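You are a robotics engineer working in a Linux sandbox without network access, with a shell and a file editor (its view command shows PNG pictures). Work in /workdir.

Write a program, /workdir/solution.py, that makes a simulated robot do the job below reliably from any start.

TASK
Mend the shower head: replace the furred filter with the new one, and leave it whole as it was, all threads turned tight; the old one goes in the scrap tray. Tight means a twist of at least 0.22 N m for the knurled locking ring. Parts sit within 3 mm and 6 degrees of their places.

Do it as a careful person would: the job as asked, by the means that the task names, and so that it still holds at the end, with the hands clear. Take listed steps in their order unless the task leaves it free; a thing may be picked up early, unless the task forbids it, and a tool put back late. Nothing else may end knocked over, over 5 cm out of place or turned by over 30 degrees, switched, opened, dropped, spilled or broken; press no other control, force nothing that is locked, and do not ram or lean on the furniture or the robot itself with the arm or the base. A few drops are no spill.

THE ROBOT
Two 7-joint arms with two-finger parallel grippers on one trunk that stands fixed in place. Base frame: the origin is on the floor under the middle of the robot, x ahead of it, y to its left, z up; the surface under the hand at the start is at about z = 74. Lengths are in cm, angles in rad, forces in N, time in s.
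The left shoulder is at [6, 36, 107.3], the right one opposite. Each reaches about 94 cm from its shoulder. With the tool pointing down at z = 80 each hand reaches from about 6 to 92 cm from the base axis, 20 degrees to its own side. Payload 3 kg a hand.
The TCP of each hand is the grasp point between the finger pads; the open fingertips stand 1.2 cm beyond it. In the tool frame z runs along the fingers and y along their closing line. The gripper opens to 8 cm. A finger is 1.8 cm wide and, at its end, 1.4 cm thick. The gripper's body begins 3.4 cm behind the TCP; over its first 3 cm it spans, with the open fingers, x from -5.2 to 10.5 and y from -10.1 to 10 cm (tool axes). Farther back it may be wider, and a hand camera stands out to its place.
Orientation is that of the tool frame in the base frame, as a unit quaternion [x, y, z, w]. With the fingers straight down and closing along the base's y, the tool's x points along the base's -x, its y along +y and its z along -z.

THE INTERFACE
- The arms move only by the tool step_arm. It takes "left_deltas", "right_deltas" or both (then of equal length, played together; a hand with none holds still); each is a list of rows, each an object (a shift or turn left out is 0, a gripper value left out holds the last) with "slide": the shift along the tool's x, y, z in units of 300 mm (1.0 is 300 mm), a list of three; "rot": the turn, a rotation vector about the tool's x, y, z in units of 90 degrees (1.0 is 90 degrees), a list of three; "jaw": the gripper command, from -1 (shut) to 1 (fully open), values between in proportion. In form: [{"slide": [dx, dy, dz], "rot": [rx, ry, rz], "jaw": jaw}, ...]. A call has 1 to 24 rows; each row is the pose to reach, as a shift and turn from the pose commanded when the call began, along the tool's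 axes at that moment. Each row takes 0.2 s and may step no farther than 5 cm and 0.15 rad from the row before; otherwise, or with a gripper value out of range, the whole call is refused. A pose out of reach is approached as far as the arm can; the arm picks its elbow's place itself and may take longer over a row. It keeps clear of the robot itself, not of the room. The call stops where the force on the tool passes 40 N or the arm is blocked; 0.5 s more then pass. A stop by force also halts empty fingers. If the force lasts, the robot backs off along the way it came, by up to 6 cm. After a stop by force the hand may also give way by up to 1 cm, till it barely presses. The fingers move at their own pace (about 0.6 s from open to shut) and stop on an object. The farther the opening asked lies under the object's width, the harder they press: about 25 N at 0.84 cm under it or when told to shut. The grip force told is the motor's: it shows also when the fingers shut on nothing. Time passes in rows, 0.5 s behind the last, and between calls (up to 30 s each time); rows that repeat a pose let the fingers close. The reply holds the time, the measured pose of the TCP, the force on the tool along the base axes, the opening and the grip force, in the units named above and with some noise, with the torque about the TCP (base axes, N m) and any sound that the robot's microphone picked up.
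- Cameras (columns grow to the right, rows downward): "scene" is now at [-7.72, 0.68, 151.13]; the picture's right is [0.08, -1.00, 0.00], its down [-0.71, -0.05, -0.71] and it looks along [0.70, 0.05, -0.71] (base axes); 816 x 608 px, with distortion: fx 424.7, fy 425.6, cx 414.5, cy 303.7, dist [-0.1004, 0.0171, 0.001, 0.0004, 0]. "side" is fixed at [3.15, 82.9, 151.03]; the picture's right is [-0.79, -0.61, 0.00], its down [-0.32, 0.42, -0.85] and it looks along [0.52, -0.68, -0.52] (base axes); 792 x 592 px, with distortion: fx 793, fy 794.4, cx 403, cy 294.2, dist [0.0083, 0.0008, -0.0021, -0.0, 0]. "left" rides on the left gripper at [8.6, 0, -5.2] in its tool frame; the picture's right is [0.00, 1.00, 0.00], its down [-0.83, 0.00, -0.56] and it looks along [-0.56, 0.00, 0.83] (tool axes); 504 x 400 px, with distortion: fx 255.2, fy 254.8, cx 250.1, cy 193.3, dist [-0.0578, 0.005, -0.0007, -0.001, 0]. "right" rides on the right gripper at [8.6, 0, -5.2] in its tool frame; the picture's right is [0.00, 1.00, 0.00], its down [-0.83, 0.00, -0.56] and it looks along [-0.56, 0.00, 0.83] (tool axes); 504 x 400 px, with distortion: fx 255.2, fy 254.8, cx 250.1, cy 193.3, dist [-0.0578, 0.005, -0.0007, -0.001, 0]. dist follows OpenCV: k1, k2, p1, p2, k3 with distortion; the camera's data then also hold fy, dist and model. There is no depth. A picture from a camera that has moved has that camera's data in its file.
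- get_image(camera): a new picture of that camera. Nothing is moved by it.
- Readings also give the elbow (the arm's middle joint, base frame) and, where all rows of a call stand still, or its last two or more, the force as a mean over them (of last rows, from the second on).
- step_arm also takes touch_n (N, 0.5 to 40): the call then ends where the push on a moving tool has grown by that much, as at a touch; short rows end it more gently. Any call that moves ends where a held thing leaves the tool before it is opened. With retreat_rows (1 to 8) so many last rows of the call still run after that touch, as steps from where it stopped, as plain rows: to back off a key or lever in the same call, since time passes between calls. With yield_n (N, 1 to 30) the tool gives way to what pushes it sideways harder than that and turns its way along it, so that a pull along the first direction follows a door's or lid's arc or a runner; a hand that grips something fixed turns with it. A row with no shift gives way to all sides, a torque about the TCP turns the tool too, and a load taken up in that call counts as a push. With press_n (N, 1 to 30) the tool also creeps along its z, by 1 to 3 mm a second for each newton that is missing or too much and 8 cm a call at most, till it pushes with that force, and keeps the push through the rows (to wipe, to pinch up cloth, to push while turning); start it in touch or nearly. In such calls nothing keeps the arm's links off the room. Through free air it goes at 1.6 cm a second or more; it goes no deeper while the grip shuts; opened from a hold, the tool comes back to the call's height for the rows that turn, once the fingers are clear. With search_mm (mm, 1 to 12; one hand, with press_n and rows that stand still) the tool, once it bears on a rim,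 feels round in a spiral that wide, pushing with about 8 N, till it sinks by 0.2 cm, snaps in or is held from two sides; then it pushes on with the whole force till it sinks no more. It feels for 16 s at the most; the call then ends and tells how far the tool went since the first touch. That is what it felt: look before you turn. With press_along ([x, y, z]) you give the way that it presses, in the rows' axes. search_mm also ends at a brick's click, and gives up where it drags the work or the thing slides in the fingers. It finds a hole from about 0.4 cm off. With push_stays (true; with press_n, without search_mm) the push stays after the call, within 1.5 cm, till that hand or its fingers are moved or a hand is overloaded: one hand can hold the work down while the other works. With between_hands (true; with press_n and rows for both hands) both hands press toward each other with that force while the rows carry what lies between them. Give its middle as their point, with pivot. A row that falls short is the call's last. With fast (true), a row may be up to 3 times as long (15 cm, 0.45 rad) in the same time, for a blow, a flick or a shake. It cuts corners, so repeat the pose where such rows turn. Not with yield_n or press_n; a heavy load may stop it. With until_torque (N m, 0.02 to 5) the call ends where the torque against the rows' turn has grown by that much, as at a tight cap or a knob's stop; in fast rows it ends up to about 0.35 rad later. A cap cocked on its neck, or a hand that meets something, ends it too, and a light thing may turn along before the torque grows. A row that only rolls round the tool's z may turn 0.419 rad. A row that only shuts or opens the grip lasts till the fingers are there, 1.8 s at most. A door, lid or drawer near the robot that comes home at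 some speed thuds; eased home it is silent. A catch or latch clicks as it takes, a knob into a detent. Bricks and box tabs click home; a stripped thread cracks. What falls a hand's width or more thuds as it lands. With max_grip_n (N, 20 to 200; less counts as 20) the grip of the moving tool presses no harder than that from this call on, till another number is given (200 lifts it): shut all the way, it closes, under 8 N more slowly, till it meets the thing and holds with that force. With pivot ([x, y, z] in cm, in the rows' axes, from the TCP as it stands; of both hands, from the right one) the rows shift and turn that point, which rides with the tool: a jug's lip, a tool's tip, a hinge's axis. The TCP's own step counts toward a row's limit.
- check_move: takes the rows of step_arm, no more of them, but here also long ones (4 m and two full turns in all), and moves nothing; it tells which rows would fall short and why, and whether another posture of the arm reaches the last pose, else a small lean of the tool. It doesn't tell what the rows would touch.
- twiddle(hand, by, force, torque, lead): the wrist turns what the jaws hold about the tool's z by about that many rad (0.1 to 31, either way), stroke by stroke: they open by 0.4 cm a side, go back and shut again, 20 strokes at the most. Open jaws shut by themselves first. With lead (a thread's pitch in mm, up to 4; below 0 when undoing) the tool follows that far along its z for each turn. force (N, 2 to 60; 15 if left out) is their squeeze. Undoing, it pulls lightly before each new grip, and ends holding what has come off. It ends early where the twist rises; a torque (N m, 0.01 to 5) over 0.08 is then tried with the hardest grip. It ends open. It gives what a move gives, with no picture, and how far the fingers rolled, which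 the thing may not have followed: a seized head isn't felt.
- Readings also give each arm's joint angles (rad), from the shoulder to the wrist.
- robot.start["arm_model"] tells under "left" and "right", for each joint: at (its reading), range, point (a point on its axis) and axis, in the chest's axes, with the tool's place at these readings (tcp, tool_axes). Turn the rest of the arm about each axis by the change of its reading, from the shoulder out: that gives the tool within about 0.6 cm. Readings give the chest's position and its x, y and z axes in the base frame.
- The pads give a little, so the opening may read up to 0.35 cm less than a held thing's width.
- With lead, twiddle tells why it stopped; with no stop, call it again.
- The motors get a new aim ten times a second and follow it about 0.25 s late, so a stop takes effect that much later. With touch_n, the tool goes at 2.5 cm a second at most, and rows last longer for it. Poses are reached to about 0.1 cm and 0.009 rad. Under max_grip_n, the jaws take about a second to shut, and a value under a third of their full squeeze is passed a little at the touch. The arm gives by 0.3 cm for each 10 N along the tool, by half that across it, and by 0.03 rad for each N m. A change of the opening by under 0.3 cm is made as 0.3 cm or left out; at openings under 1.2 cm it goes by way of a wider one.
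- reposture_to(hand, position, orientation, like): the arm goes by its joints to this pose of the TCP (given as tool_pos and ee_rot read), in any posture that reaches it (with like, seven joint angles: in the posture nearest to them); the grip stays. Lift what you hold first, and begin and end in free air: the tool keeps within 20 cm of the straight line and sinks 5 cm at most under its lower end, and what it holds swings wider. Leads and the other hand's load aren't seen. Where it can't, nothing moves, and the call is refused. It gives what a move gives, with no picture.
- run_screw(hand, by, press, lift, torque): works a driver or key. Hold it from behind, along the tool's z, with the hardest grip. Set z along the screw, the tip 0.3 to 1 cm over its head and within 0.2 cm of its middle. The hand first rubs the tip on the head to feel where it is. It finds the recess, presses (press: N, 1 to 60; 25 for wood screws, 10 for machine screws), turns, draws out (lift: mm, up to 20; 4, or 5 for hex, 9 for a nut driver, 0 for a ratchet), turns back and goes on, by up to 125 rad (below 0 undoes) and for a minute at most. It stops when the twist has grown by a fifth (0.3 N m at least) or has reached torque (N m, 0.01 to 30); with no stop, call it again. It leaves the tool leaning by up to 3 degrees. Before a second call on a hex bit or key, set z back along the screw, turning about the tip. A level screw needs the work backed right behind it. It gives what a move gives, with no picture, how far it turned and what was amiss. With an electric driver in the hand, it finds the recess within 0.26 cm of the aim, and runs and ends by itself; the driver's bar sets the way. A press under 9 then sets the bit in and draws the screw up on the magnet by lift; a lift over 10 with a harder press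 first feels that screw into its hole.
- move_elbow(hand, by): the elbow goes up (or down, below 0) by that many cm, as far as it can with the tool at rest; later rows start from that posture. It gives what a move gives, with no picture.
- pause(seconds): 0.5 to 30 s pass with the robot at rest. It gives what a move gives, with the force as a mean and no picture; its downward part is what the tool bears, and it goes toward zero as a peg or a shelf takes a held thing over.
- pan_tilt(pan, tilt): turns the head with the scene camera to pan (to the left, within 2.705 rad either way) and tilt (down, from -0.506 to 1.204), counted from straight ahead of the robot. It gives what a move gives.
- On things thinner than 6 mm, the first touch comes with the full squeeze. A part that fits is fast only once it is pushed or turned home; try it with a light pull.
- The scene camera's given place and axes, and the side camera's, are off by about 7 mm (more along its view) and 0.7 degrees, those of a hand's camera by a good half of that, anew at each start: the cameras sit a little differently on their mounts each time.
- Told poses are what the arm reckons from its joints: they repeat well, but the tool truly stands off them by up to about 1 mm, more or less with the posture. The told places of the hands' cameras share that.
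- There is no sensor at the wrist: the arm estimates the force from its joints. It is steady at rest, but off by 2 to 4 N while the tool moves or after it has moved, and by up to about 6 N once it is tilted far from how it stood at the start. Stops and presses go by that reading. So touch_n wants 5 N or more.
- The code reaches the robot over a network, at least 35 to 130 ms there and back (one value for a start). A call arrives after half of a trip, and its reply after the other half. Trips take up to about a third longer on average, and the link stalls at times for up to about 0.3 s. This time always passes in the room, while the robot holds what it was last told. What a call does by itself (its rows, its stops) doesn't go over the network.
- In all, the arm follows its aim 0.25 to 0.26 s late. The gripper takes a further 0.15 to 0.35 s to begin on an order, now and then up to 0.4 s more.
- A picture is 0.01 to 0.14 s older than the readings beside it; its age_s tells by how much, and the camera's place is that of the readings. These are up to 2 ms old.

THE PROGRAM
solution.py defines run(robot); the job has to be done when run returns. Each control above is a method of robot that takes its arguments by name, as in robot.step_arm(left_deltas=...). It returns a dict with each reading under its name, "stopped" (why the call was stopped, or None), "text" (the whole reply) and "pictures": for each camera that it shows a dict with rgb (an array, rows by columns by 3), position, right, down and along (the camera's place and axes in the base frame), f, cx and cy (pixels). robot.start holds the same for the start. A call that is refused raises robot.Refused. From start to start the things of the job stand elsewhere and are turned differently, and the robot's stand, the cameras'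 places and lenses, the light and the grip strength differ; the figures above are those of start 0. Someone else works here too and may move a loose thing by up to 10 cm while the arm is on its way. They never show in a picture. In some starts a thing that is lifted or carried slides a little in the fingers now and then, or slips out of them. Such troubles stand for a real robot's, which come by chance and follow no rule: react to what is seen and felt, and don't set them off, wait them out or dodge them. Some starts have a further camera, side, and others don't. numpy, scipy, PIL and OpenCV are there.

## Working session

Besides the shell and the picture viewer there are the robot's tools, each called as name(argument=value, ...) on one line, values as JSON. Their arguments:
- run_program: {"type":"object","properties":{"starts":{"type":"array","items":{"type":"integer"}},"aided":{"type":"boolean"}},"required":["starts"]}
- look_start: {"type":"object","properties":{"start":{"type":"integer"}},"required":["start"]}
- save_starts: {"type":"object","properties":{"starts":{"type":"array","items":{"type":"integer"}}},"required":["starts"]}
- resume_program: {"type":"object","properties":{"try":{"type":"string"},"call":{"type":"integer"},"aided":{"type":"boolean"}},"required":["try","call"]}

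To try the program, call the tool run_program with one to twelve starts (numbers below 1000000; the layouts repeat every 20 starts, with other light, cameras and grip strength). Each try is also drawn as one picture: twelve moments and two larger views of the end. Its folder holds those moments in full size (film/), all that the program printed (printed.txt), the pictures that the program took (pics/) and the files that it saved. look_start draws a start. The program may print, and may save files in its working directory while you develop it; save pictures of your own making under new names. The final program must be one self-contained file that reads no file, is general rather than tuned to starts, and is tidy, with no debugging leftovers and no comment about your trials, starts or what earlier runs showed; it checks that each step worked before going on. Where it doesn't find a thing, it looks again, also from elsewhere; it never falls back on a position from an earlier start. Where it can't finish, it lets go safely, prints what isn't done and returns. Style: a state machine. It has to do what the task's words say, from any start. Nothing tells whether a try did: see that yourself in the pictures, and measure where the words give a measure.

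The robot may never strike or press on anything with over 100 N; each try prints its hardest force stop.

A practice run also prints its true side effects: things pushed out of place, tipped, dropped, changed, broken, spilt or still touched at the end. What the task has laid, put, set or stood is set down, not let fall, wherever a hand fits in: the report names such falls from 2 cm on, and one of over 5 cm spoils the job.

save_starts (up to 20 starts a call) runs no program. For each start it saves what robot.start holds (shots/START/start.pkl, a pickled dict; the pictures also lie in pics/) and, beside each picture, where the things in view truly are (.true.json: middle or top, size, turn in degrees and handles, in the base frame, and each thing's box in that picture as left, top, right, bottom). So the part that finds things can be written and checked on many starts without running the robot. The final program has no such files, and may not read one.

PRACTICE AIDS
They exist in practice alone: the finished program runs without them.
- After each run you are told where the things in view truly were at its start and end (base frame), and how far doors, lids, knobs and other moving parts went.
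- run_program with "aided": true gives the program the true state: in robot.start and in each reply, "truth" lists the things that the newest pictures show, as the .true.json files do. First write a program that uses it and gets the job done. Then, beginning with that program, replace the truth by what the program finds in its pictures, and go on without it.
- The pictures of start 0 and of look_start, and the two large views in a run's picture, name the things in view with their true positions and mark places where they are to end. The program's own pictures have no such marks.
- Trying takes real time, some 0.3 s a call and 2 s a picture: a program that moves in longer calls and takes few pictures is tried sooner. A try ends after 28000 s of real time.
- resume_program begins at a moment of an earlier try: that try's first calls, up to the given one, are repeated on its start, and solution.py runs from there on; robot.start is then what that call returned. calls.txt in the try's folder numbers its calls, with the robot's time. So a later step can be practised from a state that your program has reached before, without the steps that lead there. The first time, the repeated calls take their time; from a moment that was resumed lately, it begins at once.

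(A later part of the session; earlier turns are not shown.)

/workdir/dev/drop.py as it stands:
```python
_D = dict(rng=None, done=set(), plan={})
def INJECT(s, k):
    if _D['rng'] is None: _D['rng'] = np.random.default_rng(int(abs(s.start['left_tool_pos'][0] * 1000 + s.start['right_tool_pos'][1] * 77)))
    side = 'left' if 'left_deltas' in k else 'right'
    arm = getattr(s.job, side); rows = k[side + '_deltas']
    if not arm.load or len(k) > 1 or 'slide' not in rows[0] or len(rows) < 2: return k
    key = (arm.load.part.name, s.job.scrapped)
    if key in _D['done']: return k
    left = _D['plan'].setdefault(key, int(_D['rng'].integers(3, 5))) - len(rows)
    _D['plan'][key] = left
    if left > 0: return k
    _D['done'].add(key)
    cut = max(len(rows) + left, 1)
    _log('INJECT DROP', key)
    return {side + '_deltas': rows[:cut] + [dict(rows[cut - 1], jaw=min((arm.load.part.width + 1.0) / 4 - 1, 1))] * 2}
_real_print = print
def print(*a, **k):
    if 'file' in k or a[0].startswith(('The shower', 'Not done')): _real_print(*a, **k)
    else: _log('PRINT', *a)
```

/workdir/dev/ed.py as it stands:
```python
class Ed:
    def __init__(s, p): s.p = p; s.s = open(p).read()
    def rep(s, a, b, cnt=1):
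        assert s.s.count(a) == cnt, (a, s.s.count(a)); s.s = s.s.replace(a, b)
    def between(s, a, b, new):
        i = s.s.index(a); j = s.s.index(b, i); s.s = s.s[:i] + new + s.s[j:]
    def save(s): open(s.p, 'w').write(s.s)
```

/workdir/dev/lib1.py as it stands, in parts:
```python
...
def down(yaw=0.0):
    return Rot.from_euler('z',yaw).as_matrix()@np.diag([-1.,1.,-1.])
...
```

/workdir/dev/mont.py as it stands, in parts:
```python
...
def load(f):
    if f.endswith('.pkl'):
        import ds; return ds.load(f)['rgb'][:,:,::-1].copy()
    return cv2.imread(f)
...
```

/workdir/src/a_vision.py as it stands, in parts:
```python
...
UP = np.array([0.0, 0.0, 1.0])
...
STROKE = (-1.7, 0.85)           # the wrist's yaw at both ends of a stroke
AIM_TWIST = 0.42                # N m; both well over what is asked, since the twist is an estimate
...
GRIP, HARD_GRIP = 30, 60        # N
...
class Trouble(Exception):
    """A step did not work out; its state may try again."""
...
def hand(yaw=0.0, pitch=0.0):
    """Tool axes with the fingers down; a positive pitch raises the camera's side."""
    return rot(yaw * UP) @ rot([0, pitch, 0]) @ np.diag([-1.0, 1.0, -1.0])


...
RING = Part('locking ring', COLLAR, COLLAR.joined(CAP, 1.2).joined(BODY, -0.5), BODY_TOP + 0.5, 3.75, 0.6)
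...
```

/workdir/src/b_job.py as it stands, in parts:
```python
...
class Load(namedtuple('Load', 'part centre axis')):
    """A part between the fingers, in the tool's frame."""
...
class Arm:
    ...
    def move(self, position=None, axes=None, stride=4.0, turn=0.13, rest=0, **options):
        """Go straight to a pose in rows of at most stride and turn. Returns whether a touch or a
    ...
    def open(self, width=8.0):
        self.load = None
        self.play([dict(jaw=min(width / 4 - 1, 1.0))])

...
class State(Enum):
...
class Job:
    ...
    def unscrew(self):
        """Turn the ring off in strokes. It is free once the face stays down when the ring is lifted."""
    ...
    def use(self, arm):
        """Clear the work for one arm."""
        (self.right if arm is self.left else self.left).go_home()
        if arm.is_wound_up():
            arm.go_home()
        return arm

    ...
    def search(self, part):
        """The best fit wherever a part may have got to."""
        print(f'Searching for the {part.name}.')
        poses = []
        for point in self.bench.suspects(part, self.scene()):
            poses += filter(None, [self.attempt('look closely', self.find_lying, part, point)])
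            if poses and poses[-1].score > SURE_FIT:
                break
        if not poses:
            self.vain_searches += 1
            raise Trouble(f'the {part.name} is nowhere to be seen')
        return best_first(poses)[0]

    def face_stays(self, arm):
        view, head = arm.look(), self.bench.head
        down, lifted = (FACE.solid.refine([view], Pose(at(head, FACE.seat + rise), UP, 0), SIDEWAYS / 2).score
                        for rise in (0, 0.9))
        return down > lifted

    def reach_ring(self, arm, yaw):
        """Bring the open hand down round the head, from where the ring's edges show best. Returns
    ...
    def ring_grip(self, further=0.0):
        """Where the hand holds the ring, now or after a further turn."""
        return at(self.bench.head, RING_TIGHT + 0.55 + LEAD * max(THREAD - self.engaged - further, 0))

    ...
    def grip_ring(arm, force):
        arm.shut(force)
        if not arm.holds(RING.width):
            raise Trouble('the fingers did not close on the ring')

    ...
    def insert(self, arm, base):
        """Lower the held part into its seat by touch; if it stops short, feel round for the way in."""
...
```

run_program(starts=[44,45,46,47], aided=true)

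```text
start 44: the program ran to its end; ended at 463 s after 294 calls; force stops 0; side effects: shower ring is still touched; picture: runs/037_start44/film.png
truly, at the start (base frame, cm): shower head holder middle [67.8, 0.5, 75.8], turned -115.0 degrees; shower head body middle [67.8, 0.5, 79.2], turned -115.0 degrees; new filter middle [60.0, 22.3, 75.8], turned -71.0 degrees; spray face middle [67.8, 0.5, 83.7], turned -115.0 degrees; knurled locking ring middle [67.8, 0.5, 81.9], turned -115.0 degrees; scrap tray top [65.1, -31.2, 74.4], turned -71.0 degrees; spares tray middle [60.0, 22.3, 74.6], turned -71.0 degrees; scrap tray middle [65.1, -31.2, 75.2], turned -71.0 degrees; shower head leaflet middle [90.5, 7.4, 87.3], turned -90.0 degrees; guest towel middle [64.4, -58.5, 76.4], its own corners [[52.7, -54.5, 74.7], [54.3, -64.9, 74.7], [75.1, -64.9, 76.5], [76.9, -52.5, 78.9]], 26% lying open; laundry tub middle [64.5, -58.7, 77.2], turned -90.0 degrees
truly, at the end (base frame, cm): shower head holder middle [67.8, 0.5, 75.8], turned -116.0 degrees; shower head body middle [67.8, 0.5, 79.2], turned -112.0 degrees; new filter middle [67.9, 0.4, 83.4], turned -70.0 degrees; spray face middle [67.9, 0.4, 83.7], turned -106.0 degrees; knurled locking ring middle [67.8, 0.5, 81.9], turned -62.0 degrees; furred filter middle [65.0, -31.2, 75.8], turned -112.0 degrees; scrap tray top [65.1, -31.2, 74.4], turned -71.0 degrees; shower head leaflet middle [90.5, 7.4, 87.3], turned -90.0 degrees; spares tray middle [60.0, 22.3, 74.6], turned -71.0 degrees; scrap tray middle [65.1, -31.2, 75.2], turned -71.0 degrees; guest towel middle [64.4, -58.5, 76.4], its own corners [[52.7, -54.5, 74.7], [54.3, -64.9, 74.7], [75.1, -64.9, 76.5], [76.9, -52.5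, 78.9]], 26% lying open; laundry tub middle [64.5, -58.7, 77.2], turned -90.0 degrees
nip 0.69 0.13
The shower head is mended.
undo peak 0.59
t 424.9 real 560

start 45: the program ran to its end; ended at 486 s after 322 calls; force stops 0; side effects: shower ring is still touched; picture: runs/037_start45/film.png
truly, at the start (base frame, cm): shower head holder middle [52.7, 0.4, 75.8], turned -89.0 degrees; shower head body middle [52.7, 0.4, 79.2], turned -89.0 degrees; new filter middle [64.7, 33.0, 75.8], turned -60.0 degrees; spray face middle [52.7, 0.4, 83.7], turned -89.0 degrees; knurled locking ring middle [52.7, 0.4, 81.9], turned -89.0 degrees; scrap tray top [69.6, -22.7, 74.4], turned -76.0 degrees; scrap tray middle [69.6, -22.7, 75.2], turned -76.0 degrees; spares tray middle [64.7, 33.0, 74.6], turned -60.0 degrees; guest towel middle [69.4, -48.5, 76.4], its own corners [[57.7, -44.5, 74.7], [59.3, -54.9, 74.7], [80.1, -54.9, 76.5], [81.9, -42.5, 78.9]], 26% lying open; laundry tub middle [69.5, -48.7, 77.2], turned -90.0 degrees
truly, at the end (base frame, cm): shower head holder middle [52.7, 0.6, 75.8], turned 18.0 degrees; shower head body middle [52.7, 0.6, 79.2], turned 21.0 degrees; new filter middle [52.7, 0.7, 83.4], turned -56.0 degrees; spray face middle [52.8, 0.7, 83.7], turned 20.0 degrees; knurled locking ring middle [52.7, 0.6, 81.9], turned 69.0 degrees; furred filter middle [69.5, -22.8, 75.8], turned 14.0 degrees; scrap tray top [69.6, -22.7, 74.4], turned -76.0 degrees; scrap tray middle [69.6, -22.7, 75.2], turned -76.0 degrees; spares tray middle [64.7, 33.0, 74.6], turned -60.0 degrees; guest towel middle [69.4, -48.5, 76.4], its own corners [[57.7, -44.5, 74.7], [59.3, -54.9, 74.7], [80.1, -54.9, 76.5], [81.9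, -42.5, 78.9]], 26% lying open; laundry tub middle [69.5, -48.7, 77.2], turned -90.0 degrees; shower head leaflet middle [93.5, 5.4, 87.3], turned -90.0 degrees
While trying to set the locking ring aside: the locking ring left the fingers.
While trying to fit the new filter: the new filter is no longer where it was seen.
nip 0.82 0.07
The shower head is mended.
undo peak 0.3
t 448.9 real 566

start 46: the program ran to its end; ended at 479 s after 309 calls; force stops 0; side effects: shower ring is still touched; picture: runs/037_start46/film.png
truly, at the start (base frame, cm): shower head holder middle [57.4, -3.8, 75.8], turned -123.0 degrees; shower head body middle [57.4, -3.8, 79.2], turned -123.0 degrees; new filter middle [60.6, 24.4, 75.8], turned -67.0 degrees; spray face middle [57.4, -3.8, 83.7], turned -123.0 degrees; knurled locking ring middle [57.4, -3.8, 81.9], turned -123.0 degrees; scrap tray top [62.0, -24.6, 74.4], turned -78.0 degrees; spares tray middle [60.6, 24.4, 74.6], turned -67.0 degrees; scrap tray middle [62.0, -24.6, 75.2], turned -78.0 degrees; guest towel middle [64.4, -53.5, 76.4], its own corners [[52.7, -49.5, 74.7], [54.3, -59.9, 74.7], [75.0, -59.9, 76.5], [76.9, -47.6, 78.9]], 26% lying open; laundry tub middle [64.5, -53.7, 77.2], turned -90.0 degrees; shower head leaflet middle [85.9, -6.7, 87.3], turned -101.0 degrees
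truly, at the end (base frame, cm): shower head holder middle [57.4, -3.8, 75.8], turned -124.0 degrees; shower head body middle [57.4, -3.8, 79.2], turned -121.0 degrees; new filter middle [57.5, -3.8, 83.4], turned -59.0 degrees; spray face middle [57.5, -3.8, 83.7], turned -112.0 degrees; knurled locking ring middle [57.4, -3.8, 81.9], turned -66.0 degrees; furred filter middle [61.8, -24.8, 75.8], turned -122.0 degrees; scrap tray top [62.0, -24.6, 74.4], turned -78.0 degrees; scrap tray middle [62.0, -24.6, 75.2], turned -78.0 degrees; shower head leaflet middle [85.9, -6.7, 87.3], turned -101.0 degrees; spares tray middle [60.6, 24.4, 74.6], turned -67.0 degrees; guest towel middle [64.4, -53.5, 76.4], its own corners [[52.7, -49.5, 74.7], [54.3, -59.9, 74.7], [75.0, -59.9, 76.5], [76.9, -47.6, 78.9]], 26% lying open; laundry tub middle [64.5, -53.7, 77.2], turned -90.0 degrees
While trying to put the locking ring on: the locking ring is no longer where it was seen.
nip 0.92 0.15
The shower head is mended.
undo peak 0.63
t 443.0 real 590

start 47: the program ran to its end; ended at 460 s after 296 calls; force stops 0; side effects: shower ring is still touched; picture: runs/037_start47/film.png
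truly, at the start (base frame, cm): shower head holder middle [66.2, 0.2, 75.8], turned -82.0 degrees; shower head body middle [66.2, 0.2, 79.2], turned -82.0 degrees; new filter middle [72.9, 17.5, 75.8], turned -88.0 degrees; spray face middle [66.2, 0.2, 83.7], turned -82.0 degrees; knurled locking ring middle [66.2, 0.2, 81.9], turned -82.0 degrees; scrap tray top [71.6, -32.9, 74.4], turned -116.0 degrees; spares tray middle [72.9, 17.5, 74.6], turned -88.0 degrees; scrap tray middle [71.6, -32.9, 75.2], turned -116.0 degrees
truly, at the end (base frame, cm): shower head holder middle [66.0, 0.2, 75.8], turned -83.0 degrees; shower head body middle [66.0, 0.2, 79.2], turned -80.0 degrees; new filter middle [66.0, 0.3, 83.4], turned -107.0 degrees; spray face middle [66.0, 0.3, 83.7], turned -80.0 degrees; knurled locking ring middle [66.0, 0.2, 81.9], turned -27.0 degrees; furred filter middle [71.6, -33.0, 75.8], turned -77.0 degrees; scrap tray top [71.6, -32.9, 74.4], turned -116.0 degrees; spares tray middle [72.9, 17.5, 74.6], turned -88.0 degrees; shower head leaflet middle [99.6, 0.0, 87.3], turned -92.0 degrees; scrap tray middle [71.6, -32.9, 75.2], turned -116.0 degrees
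nip 0.48 0.14
The shower head is mended.
undo peak 0.46
t 425.0 real 569
```

```bash
cd /workdir && awk '$1>=95 && $1<=175' runs/037_start45/log.txt | sed 's/  */ /g' | cut -c1-230; cat dev/hy.py; grep -h JOINTS runs/037*/log.txt | sed 's/  */ /g'; grep -c REPOSTURE runs/037*/log.txt
```

```text
 98.6 #58 . left {'max_grip_n': 30} [52.67, 0.47, 82.9] F [-1.2, -1.0, 3.3] M [0.21, 0.1, -0.1] w 5.63 30.4 
 105.7 #62 . left {'max_grip_n': 30} [52.66, 0.48, 82.95] F [0.1, -0.1, 2.4] M [0.05, -0.05, -0.08] w 5.66 29.2 
 110.9 #65 pic 14 left body [52.7, 0.4, 79.2] t0 | new [64.7, 33.0, 75.8] t0 | face [52.7, 0.4, 83.7] t0 | ring [52.7, 0.5, 83.6] t1
 110.9 #65 = face_stays left -> True
 110.9 #65 < unscrew -> State.REMOVE_RING
 110.9 #65 > remove_ring 
 110.9 #65 > put_down left
 112.5 #66 . left {} [52.67, 0.5, 90.06] F [0.1, 0.0, 1.7] M [0.1, 0.01, -0.18] w 4.9 0.1 stopped in row 4 (left hand): the held thing left the tool; the commanded pose is now the measured one
 112.5 #66 ! put_down the locking ring left the fingers
 112.5 #66 ! remove_ring the locking ring left the fingers
 112.5 #66 PRINT While trying to set the locking ring aside: the locking ring left the fingers.
 112.5 #66 > let_go 
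 114.8 #68 < let_go -> None
 114.8 #68 > remove_ring 
 114.8 #68 > locate locking ring
 114.8 #68 > find_standing locking ring [52.67 0.5 89.46]
 115.6 #69 > reach_ring left 0.00
 116.4 #70 > find_head left spray face 0.00
 118.4 #72 pic 15 left body [52.7, 0.4, 79.2] t0 | new [64.7, 33.0, 75.8] t0 | face [52.6, 0.4, 83.7] t0 | ring [52.7, 0.4, 82.5] t0
 118.4 #72 = find_nozzles view [52.67 0.49 85.4 ] 1.50 -> Nozzles(0.57 [52.59 0.41 85.4 ])
 118.4 #72 < find_head -> view
 122.0 #73 . left {'touch_n': 10} [52.61, 0.43, 83.04] F [-1.4, -1.4, 2.4] M [0.1, -0.27, 0.06] w 7.98 0.0 
 122.0 #74 pic 16 left body [52.7, 0.4, 79.2] t0 | new [64.7, 33.0, 75.8] t0 | face [52.6, 0.4, 83.7] t0 | ring [52.7, 0.4, 82.5] t0
 122.0 #74 < reach_ring -> 82.47
 122.0 #74 < find_standing -> Pose([52.59 0.41 82.47] lean 0 head 0 s 1.00)
 122.0 #74 < locate -> Pose([52.59 0.41 82.47] lean 0 head 0 s 1.00)
 122.0 #74 < remove_ring -> State.UNSCREW
 122.0 #74 > unscrew 
 122.0 #74 > reach_ring left -1.70
 123.8 #75 > find_head left spray face -1.70
 128.4 #78 pic 17 left body [52.7, 0.4, 79.2] t0 | new [64.7, 33.0, 75.8] t0 | face [52.6, 0.4, 83.7] t0 | ring [52.7, 0.4, 82.5] t0
 128.4 #78 = find_nozzles view [52.59 0.41 85.4 ] 1.50 -> Nozzles(0.57 [52.63 0.49 85.4 ])
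 128.4 #78 < find_head -> view
 132.0 #79 . left {'touch_n': 10} [52.62, 0.55, 83.02] F [1.3, -0.3, 2.5] M [0.01, 0.08, -0.17] w 7.98 0.1 
 132.0 #80 pic 18 left body [52.7, 0.4, 79.2] t0 | new [64.7, 33.0, 75.8] t0 | face [52.6, 0.4, 83.7] t0 | ring [52.7, 0.4, 82.5] t0
 132.0 #80 < reach_ring -> 82.54
 134.8 #81 . left {'max_grip_n': 60} [52.64, 0.55, 83.06] F [1.6, -0.4, 2.7] M [0.01, 0.08, -0.18] w 5.63 37.4 
 140.8 #85 pic 19 left body [52.7, 0.6, 79.2] t0 | new [64.7, 33.0, 75.8] t0 | face [52.8, 0.6, 83.7] t0 | ring [52.7, 0.6, 83.6] t0
 140.8 #85 = face_stays left -> True
 140.8 #85 < unscrew -> State.REMOVE_RING
 140.8 #85 > remove_ring 
 140.8 #85 > put_down left
 142.5 #87 = choose -> Grasp([39.92 9.95 75.45] z [ 0. 0. -1.] y [0. 1. 0.])
 150.2 #89 . left {'touch_n': 12} [39.91, 9.93, 77.5] F [0.5, 0.6, 1.7] M [-0.03, 0.05, -0.09] w 5.68 37.6 
 153.4 #90 . left {'touch_n': 5} [39.94, 9.96, 75.3] F [-0.3, -1.8, 2.9] M [0.25, -0.02, -0.03] w 5.68 38.3 stopped in row 13 (left hand): the force on the tool changed by as much as was asked; the commanded pose now lies on the r
 157.0 #93 < put_down -> None
 157.0 #93 > locate locking ring
 157.0 #93 > find_standing locking ring [39.94 9.96 74.7 ]
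 158.5 #96 pic 20 left body [52.7, 0.6, 79.2] t0 | new [64.7, 33.0, 75.8] t0 | face [52.8, 0.6, 83.7] t0 | ring [40.1, 10.0, 74.8] t0
 158.5 #96 = fit_upright view [39.94 9.96 74.85] 2 -> [Pose([40.07 10.03 74.85] lean 0 head 0 s 0.59)]
 158.5 #96 = is_upright view locking ring Pose([40.07 10.03 74.85] lean 0 head 0 s 0.59) -> True
 158.5 #96 = stands_level view Pose([40.07 10.03 74.85] lean 0 head 0 s 0.59) 0.70 0.16 -> True
 158.5 #96 < find_standing -> Pose([40.07 10.03 74.85] lean 0 head 0 s 0.59)
 158.5 #96 < locate -> Pose([40.07 10.03 74.85] lean 0 head 0 s 0.59)
 158.5 #96 < remove_ring -> State.REMOVE_FACE
 158.5 #96 > remove_face 
 158.5 #96 > locate spray face
 158.5 #96 > find_standing spray face [52.63 0.49 83.7 ]
 161.3 #99 pic 21 left body [52.7, 0.6, 79.2] t0 | new [64.7, 33.0, 75.8] t0 | face [52.8, 0.6, 83.7] t0 | ring [40.1, 10.0, 74.8] t0
 161.3 #99 = fit_upright view [52.63 0.49 83.7 ] 1.50 -> [Pose([52.76 0.61 83.7 ] lean 0 head 0 s 0.60), Pose([50.78 0.4 83.7 ] lean 0 head 0 s 0.20)]
 161.3 #99 = find_nozzles view [52.76 0.61 85.4 ] 0.40 -> Nozzles(0.58 [52.76 0.61 85.4 ])
 161.3 #99 = is_upright view spray face Pose([52.76 0.61 83.7 ] lean 0 head 0 s 0.60) -> True
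 161.3 #99 = stands_level view Pose([52.76 0.61 83.7 ] lean 0 head 0 s 0.60) 0.35 0.10 -> True
 161.3 #99 < find_standing -> Pose([52.76 0.61 83.7 ] lean 0 head 0 s 0.60)
 161.3 #99 < locate -> Pose([52.76 0.61 83.7 ] lean 0 head 0 s 0.60)
 161.3 #99 > take left spray face Pose([52.76 0.61 83.7 ] lean 0 head 0 s 0.60)
 161.3 #100 = choose -> Grasp([52.76 0.61 84.8 ] z [ 0. 0. -1.] y [0. 1. 0.])
 166.3 #103 . left {'touch_n': 12} [52.79, 0.55, 88.81] F [0.9, -0.1, 3.6] M [0.18, -0.02, 0.05] w 6.69 0.0 
 166.3 #104 pic 22 left body [52.7, 0.6, 79.2] t0 | new [64.7, 33.0, 75.8] t0 | face [52.8, 0.6, 83.7] t0 | ring [40.1, 10.0, 74.8] t0
 168.7 #105 . left {'touch_n': 10} [52.78, 0.6, 84.77] F [-0.5, -0.3, 3.1] M [-0.04, -0.12, -0.01] w 6.69 0.1 
 170.5 #106 . left {'max_grip_n': 30} [52.78, 0.61, 84.77] F [-0.4, -0.2, 3.2] M [-0.04, -0.11, -0.01] w 4.35 29.2 
 170.5 #106 < take -> True
 170.5 #106 > put_down left
 171.9 #108 = choose -> Grasp([39.92 -7.55 76.8 ] z [ 0. 0. -1.] y [0. 1. 0.])
import sys,glob; sys.path.insert(0,'dev')
import pickle
for r in sys.argv[1:]:
    last=None; out=[]
    for f in sorted(glob.glob(f'runs/{r}/[0-9]*.pkl'))[:70]:
        d=pickle.load(open(f,'rb'))
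        T={t['name']:t for t in d.get('truth') or [] if 'centre' in t}
        h=T.get('shower head holder') or T.get('shower head body'); g=T.get('knurled locking ring')
        if h:
            y=h.get('yaw',h.get('turn'))
            if last is None or abs(y-last)>3: out.append((f[-7:-4],y,g and g['centre'][2])); last=y
    print(r,out)
 424.9 #257 JOINTS (array([-0.03, -0.56, -0.32, 1.41, -0.38, 0.21, -1.03]), array([0.69, 0.86, 0.45, 2.68, 0.18, 1.09, 1.43])) (array([-0.46, -0.56, -0.11, 1.44, -0.41, 0.51, -0.99]), array([0.5 , 0.86, 0.47, 2.68, 0.18, 1.1 , 1.45]))
 448.9 #285 JOINTS (array([-0.04, -0.68, -0.68, 1.9 , -0.46, 0.14, -1.06]), array([1.29, 0.75, 0.5 , 2.68, 0.53, 1.11, 1.61])) (array([-0.38, -0.55, -0.21, 1.78, -0.36, 0.62, -0.94]), array([0.56, 0.79, 0.48, 2.69, 0.13, 1. , 1.59]))
 443.0 #272 JOINTS (array([ 0.06, -0.58, -0.44, 1.75, -0.36, 0.27, -0.91]), array([1.02, 0.69, 0.45, 2.68, 0.29, 1.03, 1.58])) (array([-0.42, -0.55, -0.12, 1.92, -0.41, 0.47, -1.01]), array([0.46, 0.63, 0.52, 2.68, 0.15, 1.04, 1.5 ]))
 425.0 #259 JOINTS (array([-0.05, -0.57, -0.36, 1.49, -0.41, 0.37, -1.01]), array([0.87, 0.88, 0.47, 2.68, 0.22, 1.07, 1.46])) (array([-0.51, -0.57, -0.08, 1.49, -0.43, 0.65, -0.96]), array([0.47, 0.82, 0.53, 2.68, 0.21, 1.14, 1.47]))
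runs/037_start44/log.txt:0
runs/037_start45/log.txt:0
runs/037_start46/log.txt:0
runs/037_start47/log.txt:0
```

```bash
cd /workdir && python3 dev/hy.py 037_start45 037_start44 037_start46 037_start47; sed -n 78,90p runs/037_start45/calls.txt | cut -c1-200; cat dev/y1.py dev/y2.py; python3 - <<'E'
import pickle
for n in (14,15,18,19,20):
    d=pickle.load(open(f'/workdir/runs/037_start45/{n:03d}.pkl','rb'))
    print(n,[(t['name'][-6:],t.get('yaw',t.get('turn')),t.get('centre')) for t in d['truth'] if t['name'].split()[-1] in('holder','body','ring','face')])
E
```

```text
037_start45 [('001', -89.0, 81.9), ('019', 18.0, 83.6)]
037_start44 [('001', -115.0, 81.9)]
037_start46 [('001', -123.0, 81.9)]
037_start47 [('001', -82.0, 81.9)]
78 128.5 s get_image
79 132.0 s step_arm
80 132.1 s get_image
81 134.8 s step_arm
82 135.6 s step_arm
83 139.6 s step_arm
84 140.8 s step_arm
85 140.8 s get_image
86 142.5 s step_arm
87 142.6 s check_move
88 144.6 s step_arm
89 150.2 s step_arm
90 153.4 s step_arm
def run(robot):
    arm = Arm(robot, 'left')
    arm.open(7.2); m0 = robot.pause(seconds=0.5)['left_moment'][2]
    arm.shut(60)
    p = arm.position.copy(); y = arm.yaw; out = [robot.pause(seconds=0.5)['left_moment'][2]]
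    for k in range(45):
        y += 0.008 if k < 35 else 0.05
        r = robot.step_arm(left_deltas=[arm.row(p, hand(y))] * 3); arm.read(r)
        arm.position, arm.axes = p, hand(y)
        out.append(r['left_moment'][2])
    _print(m0, out)
def run(robot):
    arm = Arm(robot, 'left'); p = arm.position.copy(); y = arm.yaw
    def show(tag):
        r = robot.pause(seconds=0.5); arm.read(r)
        T = {t['name'].split()[-1]: t for t in robot.get_image(camera='left')['truth'] if 'centre' in t}
        _print(tag, 'Fz', r['left_ft_force'][2], 'Mz', arm.twist, *[f"{k[0]} {T[k]['centre'][2]} {T[k]['yaw']:.0f}" for k in ('holder', 'body', 'face', 'ring') if k in T])
    for dz, dy in STEPS:
        arm.move(p + dz * UP, hand(y + dy), stride=0.2, turn=0.05); show(f'{dz} {dy}:')
STEPS = [(0.25, 0), (0.25, 0.1), (0.25, 0.2), (0.25, 0.3), (0.25, 0.5), (0.25, 0.7), (0.25, 1.0), (0.25, 1.3), (1.0, 1.3)]
14 [('holder', -89.0, [52.7, 0.4, 75.8]), ('d body', -88.0, [52.7, 0.4, 79.2]), ('y face', -85.0, [52.7, 0.4, 83.7]), ('g ring', 3.0, [52.7, 0.5, 83.6])]
15 [('holder', -89.0, [52.7, 0.4, 75.8]), ('d body', -89.0, [52.7, 0.4, 79.2]), ('y face', -87.0, [52.6, 0.4, 83.7]), ('g ring', 3.0, [52.7, 0.4, 82.5])]
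18 [('holder', -89.0, [52.7, 0.4, 75.8]), ('d body', -89.0, [52.7, 0.4, 79.2]), ('y face', -87.0, [52.6, 0.4, 83.7]), ('g ring', 3.0, [52.7, 0.4, 82.5])]
19 [('holder', 18.0, [52.7, 0.6, 75.8]), ('d body', 19.0, [52.7, 0.6, 79.2]), ('y face', 23.0, [52.8, 0.6, 83.7]), ('g ring', 117.0, [52.7, 0.6, 83.6])]
20 [('holder', 18.0, [52.7, 0.6, 75.8]), ('d body', 19.0, [52.7, 0.6, 79.2]), ('y face', 23.0, [52.8, 0.6, 83.7]), ('g ring', 68.0, [40.1, 10.0, 74.8])]
```

```bash
cd /workdir && for s in 44 45 46 47; do grep -h "UNDO" runs/037_start$s/log.txt | sed 's/  */ /g'; awk '/> tighten/{p=1} p' runs/037_start$s/log.txt | grep "until_torque\|NIP" | tail -4 | sed 's/  */ /g' | cut -c1-200; python3 - <<E
import pickle,glob
for f in sorted(glob.glob('/workdir/runs/037_start$s/[0-9]*.pkl'))[-3:]:
    d=pickle.load(open(f,'rb'))
    print(f[-7:],[(t['name'][-6:],t.get('yaw',t.get('turn'))) for t in d['truth'] if t['name'].split()[-1] in('holder','body','ring','face')])
E
done; grep -h "measure_load\|fit_upright.* 74.85" runs/037*/log.txt | sed 's/  */ /g' | cut -c1-150
```

```text
 424.9 #257 UNDO [-0.06, -0.09, -0.03, -0.07, -0.05, -0.02, 0.03, 0.04, 0.08, 0.07, -0.22, -0.4, -0.6, -0.66, -0.62, -0.52, -0.42, -0.37, -0.3, -0.24, -0.15, -0.15, -0.14, -0.06, -0.04, -0.08, -0.07, -0.1, -0.07, -0.05, -0.04, -0.07, -0.04, -0.02, -0.06, -0.06, -0.09]
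 378.7 #229 . left {'until_torque': 0.42} [67.76, 0.45, 82.23] F [-4.7, 0.2, 0.7] M [0.05, 0.45, 0.04] w 5.67 27.9 
 385.8 #233 . left {'until_torque': 0.42} [67.91, 0.56, 82.25] F [-2.1, 0.5, 0.2] M [0.01, 0.21, 0.03] w 5.72 28.5 
 393.8 #237 . left {'until_torque': 0.42} [67.92, 0.56, 82.21] F [-0.2, 0.9, 0.0] M [-0.28, 0.12, 0.03] w 5.72 36.3 stopped in row 14 (left hand): the torque grew by the amount asked; the commanded po
 401.2 #243 NIP 0.69 turn 0.13
042.pkl [('holder', -116.0), ('d body', -119.0), ('y face', -112.0), ('g ring', -86.0)]
043.pkl [('holder', -116.0), ('d body', -119.0), ('y face', -112.0), ('g ring', -86.0)]
044.pkl [('holder', -116.0), ('d body', -119.0), ('y face', -112.0), ('g ring', -86.0)]
 448.9 #285 UNDO [-0.02, -0.05, 0.03, -0.06, -0.09, -0.17, 0.07, -0.04, -0.03, -0.16, -0.3, -0.34, -0.4, -0.52, -0.56, -0.49, -0.57, -0.38, -0.36, -0.31, -0.29, -0.29, 0.07, 0.06, -0.16, -0.26, -0.12, -0.25, -0.17, -0.39, -0.49, -0.59, -0.56, -0.36, -0.38, -0.31, -0.16]
 405.7 #259 . left {'until_torque': 0.42} [52.61, 0.58, 82.47] F [1.5, 0.1, 2.7] M [0.18, -0.38, -0.01] w 5.62 28.9 
 411.5 #263 . left {'until_torque': 0.42} [52.59, 0.55, 82.45] F [0.2, -0.5, 2.4] M [0.13, -0.06, -0.06] w 5.66 29.9 
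 419.4 #267 . left {'until_torque': 0.42} [52.6, 0.58, 82.41] F [0.5, -0.1, 2.1] M [0.05, -0.02, -0.23] w 5.66 38.1 stopped in row 17 (left hand): the torque grew by the amount asked; the commanded po
 423.9 #271 NIP 0.82 turn 0.07
049.pkl [('holder', 18.0), ('d body', 15.0), ('y face', 14.0), ('g ring', 58.0)]
050.pkl [('holder', 18.0), ('d body', 15.0), ('y face', 14.0), ('g ring', 58.0)]
051.pkl [('holder', 18.0), ('d body', 15.0), ('y face', 14.0), ('g ring', 58.0)]
 443.0 #272 UNDO [-0.1, -0.12, -0.15, -0.09, -0.11, -0.06, -0.23, -0.43, -0.69, -0.72, -0.65, -0.55, -0.46, -0.29, -0.26, -0.26, -0.17, -0.18, -0.13, -0.09, -0.18, -0.08, -0.08, -0.06, -0.03, -0.01, -0.08, -0.04, -0.06, -0.03, -0.02, 0.01, -0.02, -0.05, 0.01, -0.01, 0.02]
 397.7 #243 . left {'until_torque': 0.42} [57.37, -3.83, 82.39] F [-0.5, 4.6, -0.4] M [-0.21, 0.22, 0.0] w 5.64 28.1 
 403.4 #247 . left {'until_torque': 0.42} [57.35, -3.83, 82.36] F [-0.3, 2.2, 0.5] M [0.32, 0.49, 0.03] w 5.71 29.1 
 411.7 #251 . left {'until_torque': 0.42} [57.34, -3.82, 82.28] F [1.3, 0.2, -0.1] M [-0.11, 0.31, 0.07] w 5.73 36.7 stopped in row 16 (left hand): the torque grew by the amount asked; the commanded p
 419.9 #258 NIP 0.92 turn 0.15
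046.pkl [('holder', -125.0), ('d body', -125.0), ('y face', -116.0), ('g ring', -90.0)]
047.pkl [('holder', -125.0), ('d body', -125.0), ('y face', -116.0), ('g ring', -90.0)]
048.pkl [('holder', -125.0), ('d body', -125.0), ('y face', -116.0), ('g ring', -90.0)]
 425.0 #259 UNDO [-0.11, -0.09, -0.07, -0.16, -0.11, -0.19, -0.46, -0.6, -0.55, -0.49, -0.41, -0.23, -0.12, -0.21, -0.17, -0.14, -0.11, -0.16, -0.11, -0.04, -0.19, -0.14, -0.23, -0.14, -0.21, -0.19, -0.14, -0.13, -0.09, -0.08, -0.04, -0.12, -0.06, -0.11, -0.17, -0.23, -0.18]
 377.9 #230 . left {'until_torque': 0.42} [66.03, 0.27, 82.41] F [5.9, -0.2, 1.0] M [0.03, -0.29, -0.19] w 5.64 30.2 
 384.5 #234 . left {'until_torque': 0.42} [65.75, 0.24, 82.32] F [1.9, 0.6, 1.7] M [0.03, -0.01, -0.03] w 5.71 32.4 
 392.4 #238 . left {'until_torque': 0.42} [65.79, 0.3, 82.28] F [1.5, 0.2, -0.5] M [0.03, 0.17, -0.1] w 5.69 31.7 stopped in row 12 (left hand): the torque grew by the amount asked; the commanded pose
 400.4 #245 NIP 0.48 turn 0.14
043.pkl [('holder', -83.0), ('d body', -83.0), ('y face', -83.0), ('g ring', -52.0)]
044.pkl [('holder', -83.0), ('d body', -83.0), ('y face', -83.0), ('g ring', -52.0)]
045.pkl [('holder', -83.0), ('d body', -83.0), ('y face', -83.0), ('g ring', -52.0)]
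 132.6 #76 = fit_upright view [50.82 2.28 74.85] 2 -> [Pose([50.68 2.21 74.85] lean 0 head 0 s 0.55)]
 224.9 #137 = measure_load left view -> Pose([69.31 0.4 90.18] lean 0 head -128 s 0.57)
 230.6 #141 = measure_load left view -> Pose([67.85 0.42 83.4 ] lean 0 head -166 s 0.62)
 258.5 #160 = measure_load left view -> Pose([69.35 0.43 91.29] lean 0 head 114 s 0.64)
 266.4 #164 = measure_load left view -> Pose([67.8 0.45 83.71] lean 0 head 83 s 0.60)
 275.5 #173 = fit_upright view [50.68 2.21 74.85] 2 -> [Pose([50.69 2.21 74.85] lean 0 head 0 s 0.55)]
 292.9 #183 = measure_load left view -> Pose([69.27 0.41 92.1 ] lean 0 head 140 s 0.40)
 302.6 #188 = measure_load left view -> Pose([67.8 0.51 82.52] lean 0 head 37 s 0.43)
 158.5 #96 = fit_upright view [39.94 9.96 74.85] 2 -> [Pose([40.07 10.03 74.85] lean 0 head 0 s 0.59)]
 261.5 #168 = measure_load left view -> Pose([54.15 0.6 90.1 ] lean 1 head -168 s 0.61)
 267.0 #172 = measure_load left view -> Pose([52.82 0.6 83.35] lean 1 head 180 s 0.59)
 292.0 #191 = measure_load left view -> Pose([54.25 0.67 91.27] lean 0 head 180 s 0.71)
 299.5 #195 = measure_load left view -> Pose([52.73 0.57 83.64] lean 0 head -180 s 0.67)
 307.7 #204 = fit_upright view [40.07 10.03 74.85] 2 -> [Pose([40.03 10.1 74.85] lean 0 head 0 s 0.57)]
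 324.7 #214 = measure_load left view -> Pose([54.15 0.67 91.96] lean 0 head -61 s 0.40)
 333.0 #218 = measure_load left view -> Pose([52.82 0.53 82.71] lean 2 head -3 s 0.45)
 126.9 #76 = fit_upright view [41.84 1.91 74.85] 2 -> [Pose([41.68 1.87 74.85] lean 0 head 0 s 0.56)]
 218.6 #137 = measure_load left view -> Pose([58.96 -3.81 90.31] lean 1 head 173 s 0.63)
 223.9 #141 = measure_load left view -> Pose([57.42 -3.83 83.47] lean 1 head 173 s 0.60)
 248.8 #160 = measure_load left view -> Pose([58.91 -3.83 91.23] lean 0 head 131 s 0.69)
 256.3 #164 = measure_load left view -> Pose([57.39 -3.85 83.74] lean 0 head 46 s 0.62)
 264.6 #173 = fit_upright view [41.68 1.87 74.85] 2 -> [Pose([41.67 1.9 74.85] lean 0 head 0 s 0.55)]
 277.7 #184 = fit_upright view [41.67 1.9 74.85] 2 -> [Pose([44.24 2.26 74.85] lean 0 head 0 s 0.18), Pose([39.31 0.51 74.85] lean 0 head 0 s 0.16), P
 277.7 #184 = fit_upright view [41.67 1.9 74.85] 12 -> [Pose([42.1 -3.48 74.85] lean 0 head 0 s 0.42), Pose([35.01 -0.89 74.85] lean 0 head 0 s 0.28),
 280.6 #186 = fit_upright view [42.1 -3.48 74.85] 2 -> [Pose([42.08 -3.47 74.85] lean 0 head 0 s 0.56)]
 297.6 #196 = measure_load left view -> Pose([58.82 -3.99 92.1 ] lean 0 head 45 s 0.45)
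 305.9 #200 = measure_load left view -> Pose([57.43 -3.86 82.82] lean 1 head 17 s 0.48)
 323.3 #202 = measure_load left view -> Pose([57.19 -3.64 82.51] lean 1 head 116 s 0.43)
 129.4 #76 = fit_upright view [50.05 3.85 74.85] 2 -> [Pose([49.99 3.9 74.85] lean 0 head 0 s 0.58)]
 219.1 #137 = measure_load left view -> Pose([67.75 0.19 90.16] lean 0 head -180 s 0.62)
 224.4 #141 = measure_load left view -> Pose([66.17 0.11 83.4 ] lean 1 head -180 s 0.59)
 248.4 #160 = measure_load left view -> Pose([67.65 0.18 91.32] lean 0 head 43 s 0.70)
 255.7 #164 = measure_load left view -> Pose([66.06 0.21 83.69] lean 0 head 24 s 0.66)
 263.6 #173 = fit_upright view [49.99 3.9 74.85] 2 -> [Pose([50. 3.91 74.85] lean 0 head 0 s 0.57), Pose([49.27 3.9 74.85] lean 0 head 0 s 0.38)]
 280.5 #183 = measure_load left view -> Pose([67.45 0.22 91.78] lean 0 head -74 s 0.42)
 288.9 #187 = measure_load left view -> Pose([66.12 0.17 82.82] lean 1 head 0 s 0.44)
 303.1 #189 = measure_load left view -> Pose([66.17 0.19 82.52] lean 2 head 6 s 0.44)
```

```bash
cd /workdir && cat > dev/e3.py <<'E'
import sys; sys.path.insert(0,'dev')
from ed import Ed
j=Ed('src/b_job.py')
j.between("    def unscrew(self):","    def remove_ring",'''    def unscrew(self):
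        """Turn the ring back in strokes as far as the thread's mouth, where it would jam, and there
        lift it. It is free if the face stays down."""
        arm, (low, high) = self.use(self.left), STROKE
        height = self.reach_ring(arm, low)
        if height is None:
            return State.REMOVE_RING
        if height > RING.seat - 0.15:
            self.engaged = 0
        for stroke in range(12):
            self.grip_ring(arm, GRIP if stroke else HARD_GRIP)
            if stroke or self.engaged:
                self.engaged = max(self.engaged - (high - low), 0)
                last = self.engaged == 0
                if arm.move(self.ring_grip() + 0.15 * last * UP, hand(high), turn=0.3 if stroke and not last else 0.15,
                            until_torque=AIM_TWIST if stroke else 2.0):
                    self.engaged = 0
            if self.engaged == 0:
                arm.move(self.ring_grip() + 1.0 * UP, stride=0.4)
                if self.face_stays(arm):
                    arm.load = Load(RING, RING.grip * UP, -UP)
                    return State.REMOVE_RING
                arm.move(self.ring_grip(), stride=0.4)
            arm.open(7.2)
            arm.move(self.ring_grip(), hand(low), turn=0.4)
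        raise Trouble('the ring does not come free')

''')
j.save()
E
python3 dev/e3.py && cat > dev/sum.sh <<'E'
#!/bin/bash
for r in /workdir/runs/$1_*; do echo "== $(basename $r) $(cd /workdir; python3 dev/hy.py $(basename $r) | cut -d' ' -f2-)"; grep "INJECT\|PRINT\|< search\|REPOSTURE\|NIP\|face_stays.*False" $r/log.txt | grep -v "Searching" | sed 's/  */ /g; s/#[0-9]* //; s/PRINT While trying to [^:]*://; s/INJECT DROP (.\([a-z ]*\).*/DROP \1/; s/\.[0-9] / /' | awk '/DROP/{d=1; printf "%s;", $0; next} d&&/left the fingers/{d=0; next} {print ""; printf "%s", substr($0,1,150)}'; echo; done
E
sed -i 's/\[:70\]//' dev/hy.py; ./build.sh dev/drop.py
```

```text
(no output)
```

run_program(starts=[48,49,50,51,52,53], aided=true)

```text
start 48: the program ran to its end; ended at 1018 s after 359 calls; force stops 0; side effects: none; picture: runs/038_start48/film.png
truly, at the start (base frame, cm): shower head holder middle [56.8, -13.3, 75.8], turned -120.0 degrees; shower head body middle [56.8, -13.3, 79.2], turned -120.0 degrees; new filter middle [59.8, 13.7, 75.8], turned -77.0 degrees; spray face middle [56.8, -13.3, 83.7], turned -120.0 degrees; knurled locking ring middle [56.8, -13.3, 81.9], turned -120.0 degrees; scrap tray top [60.4, -36.7, 74.4], turned -97.0 degrees; spares tray middle [59.8, 13.7, 74.6], turned -77.0 degrees; scrap tray middle [60.4, -36.7, 75.2], turned -97.0 degrees; shower head leaflet middle [87.6, -9.2, 87.3], turned -91.0 degrees
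truly, at the end (base frame, cm): shower head holder middle [56.7, -13.4, 75.8], turned -94.0 degrees; shower head body middle [43.1, -3.4, 77.4], turned -8.0 degrees; new filter middle [59.8, 13.7, 75.8], turned -77.0 degrees; spray face middle [43.2, -3.5, 81.9], turned -6.0 degrees; knurled locking ring middle [43.1, -3.4, 80.7], turned 79.0 degrees; scrap tray top [60.4, -36.7, 74.4], turned -97.0 degrees; scrap tray middle [60.4, -36.7, 75.2], turned -97.0 degrees; guest towel middle [64.4, -63.5, 76.4], its own corners [[52.7, -59.5, 74.7], [54.3, -69.9, 74.7], [75.1, -69.9, 76.5], [76.9, -57.5, 78.9]], 26% lying open; laundry tub middle [64.5, -63.7, 77.2], turned -90.0 degrees; spares tray middle [59.8, 13.7, 74.6], turned -77.0 degrees
Not done: set the locking ring aside; set the spray face aside; put the furred filter in the scrap tray; fit the new filter; fit the spray face; put the locking ring on; turn the locking ring tight; check the closed head.
t 1018.0 real 1387

start 49: the program ran to its end; ended at 732 s after 509 calls; force stops 0; side effects: none; picture: runs/038_start49/film.png
truly, at the start (base frame, cm): shower head holder middle [65.8, -2.8, 75.8], turned -107.0 degrees; shower head body middle [65.8, -2.8, 79.2], turned -107.0 degrees; new filter middle [63.0, 29.7, 75.8], turned -116.0 degrees; spray face middle [65.8, -2.8, 83.7], turned -107.0 degrees; knurled locking ring middle [65.8, -2.8, 81.9], turned -107.0 degrees; scrap tray top [58.8, -20.8, 74.4], turned -108.0 degrees; scrap tray middle [58.8, -20.8, 75.2], turned -108.0 degrees; spares tray middle [63.0, 29.7, 74.6], turned -116.0 degrees; shower head leaflet middle [87.9, 11.3, 87.3], turned -89.0 degrees; guest towel middle [64.4, -48.5, 76.4], its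 own corners [[52.7, -44.5, 74.7], [54.3, -54.9, 74.7], [75.0, -54.9, 76.5], [76.9, -42.6, 78.9]], 26% lying open; laundry tub middle [64.5, -48.7, 77.2], turned -90.0 degrees
truly, at the end (base frame, cm): shower head holder middle [66.1, -3.0, 75.8], turned -103.0 degrees; shower head body middle [66.1, -3.0, 79.2], turned -105.0 degrees; new filter middle [66.2, -3.1, 83.4], turned -131.0 degrees; spray face middle [66.2, -3.1, 83.7], turned -83.0 degrees; knurled locking ring middle [66.1, -3.0, 81.9], turned 59.0 degrees; furred filter middle [58.7, -20.8, 75.8], turned -80.0 degrees; scrap tray top [58.8, -20.8, 74.4], turned -108.0 degrees; guest towel middle [64.4, -48.5, 76.4], its own corners [[52.7, -44.5, 74.7], [54.3, -54.9, 74.7], [75.0, -54.9, 76.5], [76.9, -42.6, 78.9]], 26% lying open; laundry tub middle [64.5, -48.7, 77.2], turned -90.0 degrees; spares tray middle [63.0, 29.7, 74.6], turned -116.0 degrees; scrap tray middle [58.8, -20.8, 75.2], turned -108.0 degrees
nip 0.6 0.15
The shower head is mended.
t 731.7 real 995

start 50: the program ran to its end; ended at 680 s after 461 calls; force stops 0; side effects: none; picture: runs/038_start50/film.png
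truly, at the start (base frame, cm): shower head holder middle [62.9, 4.9, 75.8], turned -65.0 degrees; shower head body middle [62.9, 4.9, 79.2], turned -65.0 degrees; new filter middle [58.0, 25.9, 75.8], turned -73.0 degrees; spray face middle [62.9, 4.9, 83.7], turned -65.0 degrees; knurled locking ring middle [62.9, 4.9, 81.9], turned -65.0 degrees; scrap tray top [58.2, -20.9, 74.4], turned -53.0 degrees; scrap tray middle [58.2, -20.9, 75.2], turned -53.0 degrees; spares tray middle [58.0, 25.9, 74.6], turned -73.0 degrees; shower head leaflet middle [87.7, -6.0, 87.3], turned -94.0 degrees; guest towel middle [64.4, -53.5, 76.4], its own corners [[52.7, -49.5, 74.7], [54.3, -59.9, 74.7], [75.0, -59.9, 76.5], [76.9, -47.6, 78.9]], 26% lying open; laundry tub middle [64.5, -53.7, 77.2], turned -90.0 degrees
truly, at the end (base frame, cm): shower head holder middle [62.9, 4.9, 75.8], turned -64.0 degrees; shower head body middle [62.9, 4.9, 79.2], turned -68.0 degrees; new filter middle [63.0, 4.9, 83.4], turned -84.0 degrees; spray face middle [63.0, 4.9, 83.7], turned -66.0 degrees; knurled locking ring middle [62.9, 4.9, 81.9], turned 92.0 degrees; furred filter middle [58.0, -20.8, 75.8], turned -58.0 degrees; scrap tray top [58.2, -20.9, 74.4], turned -53.0 degrees; spares tray middle [58.0, 25.9, 74.6], turned -73.0 degrees; guest towel middle [64.4, -53.5, 76.4], its own corners [[52.7, -49.5, 74.7], [54.3, -59.9, 74.7], [75.0, -59.9, 76.5], [76.9, -47.6, 78.9]], 26% lying open; laundry tub middle [64.5, -53.7, 77.2], turned -90.0 degrees; scrap tray middle [58.2, -20.9, 75.2], turned -53.0 degrees
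nip 0.51 0.09
The shower head is mended.
t 679.8 real 885

start 51: the program ran to its end; ended at 1451 s after 950 calls; force stops 0; side effects: none; picture: runs/038_start51/film.png
truly, at the start (base frame, cm): shower head holder middle [59.2, -4.8, 75.8], turned -102.0 degrees; shower head body middle [59.2, -4.8, 79.2], turned -102.0 degrees; new filter middle [57.8, 18.1, 75.8], turned -60.0 degrees; spray face middle [59.2, -4.8, 83.7], turned -102.0 degrees; knurled locking ring middle [59.2, -4.8, 81.9], turned -102.0 degrees; scrap tray top [57.3, -24.0, 74.4], turned -94.0 degrees; scrap tray middle [57.3, -24.0, 75.2], turned -94.0 degrees; spares tray middle [57.8, 18.1, 74.6], turned -60.0 degrees; guest towel middle [64.4, -58.5, 76.4], its own corners [[52.7, -54.5, 74.7], [54.3, -64.9, 74.7], [75.0, -64.9, 76.5], [76.9, -52.6, 78.9]], 26% lying open; laundry tub middle [64.5, -58.7, 77.2], turned -90.0 degrees
truly, at the end (base frame, cm): shower head holder middle [58.8, -4.5, 75.8], turned -67.0 degrees; shower head body middle [58.8, -4.5, 79.2], turned -70.0 degrees; new filter middle [58.8, -4.4, 83.4], turned -61.0 degrees; spray face middle [58.8, -4.4, 83.7], turned -156.0 degrees; knurled locking ring middle [58.8, -4.5, 81.9], turned 109.0 degrees; furred filter middle [57.3, -24.1, 75.9], turned -180.0 degrees; scrap tray top [57.3, -24.1, 74.4], turned -94.0 degrees; scrap tray middle [57.3, -24.1, 75.2], turned -94.0 degrees; guest towel middle [64.4, -58.5, 76.4], its own corners [[52.7, -54.5, 74.7], [54.3, -64.9, 74.7], [75.0, -64.9, 76.5], [76.9, -52.6, 78.9]], 26% lying open; laundry tub middle [64.5, -58.7, 77.2], turned -90.0 degrees; spares tray middle [57.8, 18.1, 74.6], turned -60.0 degrees
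nip 0.58 0.12
The shower head is mended.
t 1451.3 real 1750

start 52: the program ran to its end; ended at 1357 s after 1261 calls; force stops 0; side effects: none; picture: runs/038_start52/film.png
truly, at the start (base frame, cm): shower head holder middle [61.1, 12.4, 75.8], turned -84.0 degrees; shower head body middle [61.1, 12.4, 79.2], turned -84.0 degrees; new filter middle [58.9, 31.9, 75.8], turned -80.0 degrees; spray face middle [61.1, 12.4, 83.7], turned -84.0 degrees; knurled locking ring middle [61.1, 12.4, 81.9], turned -84.0 degrees; scrap tray top [62.9, -19.6, 74.4], turned -109.0 degrees; spares tray middle [58.9, 31.9, 74.6], turned -80.0 degrees; scrap tray middle [62.9, -19.6, 75.2], turned -109.0 degrees
truly, at the end (base frame, cm): shower head holder middle [60.3, 13.2, 75.8], turned 138.0 degrees; shower head body middle [60.3, 13.2, 79.2], turned 138.0 degrees; new filter middle [58.9, 31.9, 75.8], turned -80.0 degrees; spray face middle [60.4, 13.2, 83.7], turned 164.0 degrees; knurled locking ring middle [60.3, 13.2, 82.5], turned -126.0 degrees; scrap tray top [62.9, -19.6, 74.4], turned -109.0 degrees; spares tray middle [58.9, 31.9, 74.6], turned -80.0 degrees; guest towel middle [64.4, -48.5, 76.4], its own corners [[52.7, -44.5, 74.7], [54.3, -54.9, 74.7], [75.1, -54.9, 76.5], [76.9, -42.5, 78.9]], 26% lying open; laundry tub middle [64.5, -48.7, 77.2], turned -90.0 degrees; scrap tray middle [62.9, -19.6, 75.2], turned -109.0 degrees
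Not done: unscrew the locking ring; set the locking ring aside; set the spray face aside; put the furred filter in the scrap tray; fit the new filter; fit the spray face; put the locking ring on; turn the locking ring tight; check the closed head.
t 1356.6 real 1935

start 53: the program ran to its end; ended at 952 s after 320 calls; force stops 0; side effects: none; picture: runs/038_start53/film.png
truly, at the start (base frame, cm): shower head holder middle [53.3, -6.9, 75.8], turned -115.0 degrees; shower head body middle [53.3, -6.9, 79.2], turned -115.0 degrees; new filter middle [60.6, 18.7, 75.8], turned -113.0 degrees; spray face middle [53.3, -6.9, 83.7], turned -115.0 degrees; knurled locking ring middle [53.3, -6.9, 81.9], turned -115.0 degrees; scrap tray top [69.0, -29.6, 74.4], turned -85.0 degrees; shower head leaflet middle [85.5, 6.2, 87.3], turned -92.0 degrees; spares tray middle [60.6, 18.7, 74.6], turned -113.0 degrees; scrap tray middle [69.0, -29.6, 75.2], turned -85.0 degrees
truly, at the end (base frame, cm): shower head holder middle [53.3, -6.9, 75.8], turned -97.0 degrees; shower head body middle [43.1, 5.0, 77.4], turned -16.0 degrees; new filter middle [60.6, 18.7, 75.8], turned -113.0 degrees; spray face middle [43.0, 5.0, 81.9], turned -18.0 degrees; knurled locking ring middle [43.1, 5.0, 80.7], turned 75.0 degrees; scrap tray top [69.0, -29.6, 74.4], turned -85.0 degrees; guest towel middle [64.4, -58.5, 76.4], its own corners [[52.7, -54.5, 74.7], [54.3, -64.9, 74.7], [75.0, -64.9, 76.5], [76.9, -52.6, 78.9]], 26% lying open; laundry tub middle [64.5, -58.7, 77.2], turned -90.0 degrees; scrap tray middle [69.0, -29.6, 75.2], turned -85.0 degrees; spares tray middle [60.6, 18.7, 74.6], turned -113.0 degrees
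Not done: set the locking ring aside; set the spray face aside; put the furred filter in the scrap tray; fit the new filter; fit the spray face; put the locking ring on; turn the locking ring tight; check the closed head.
t 951.9 real 1305
```

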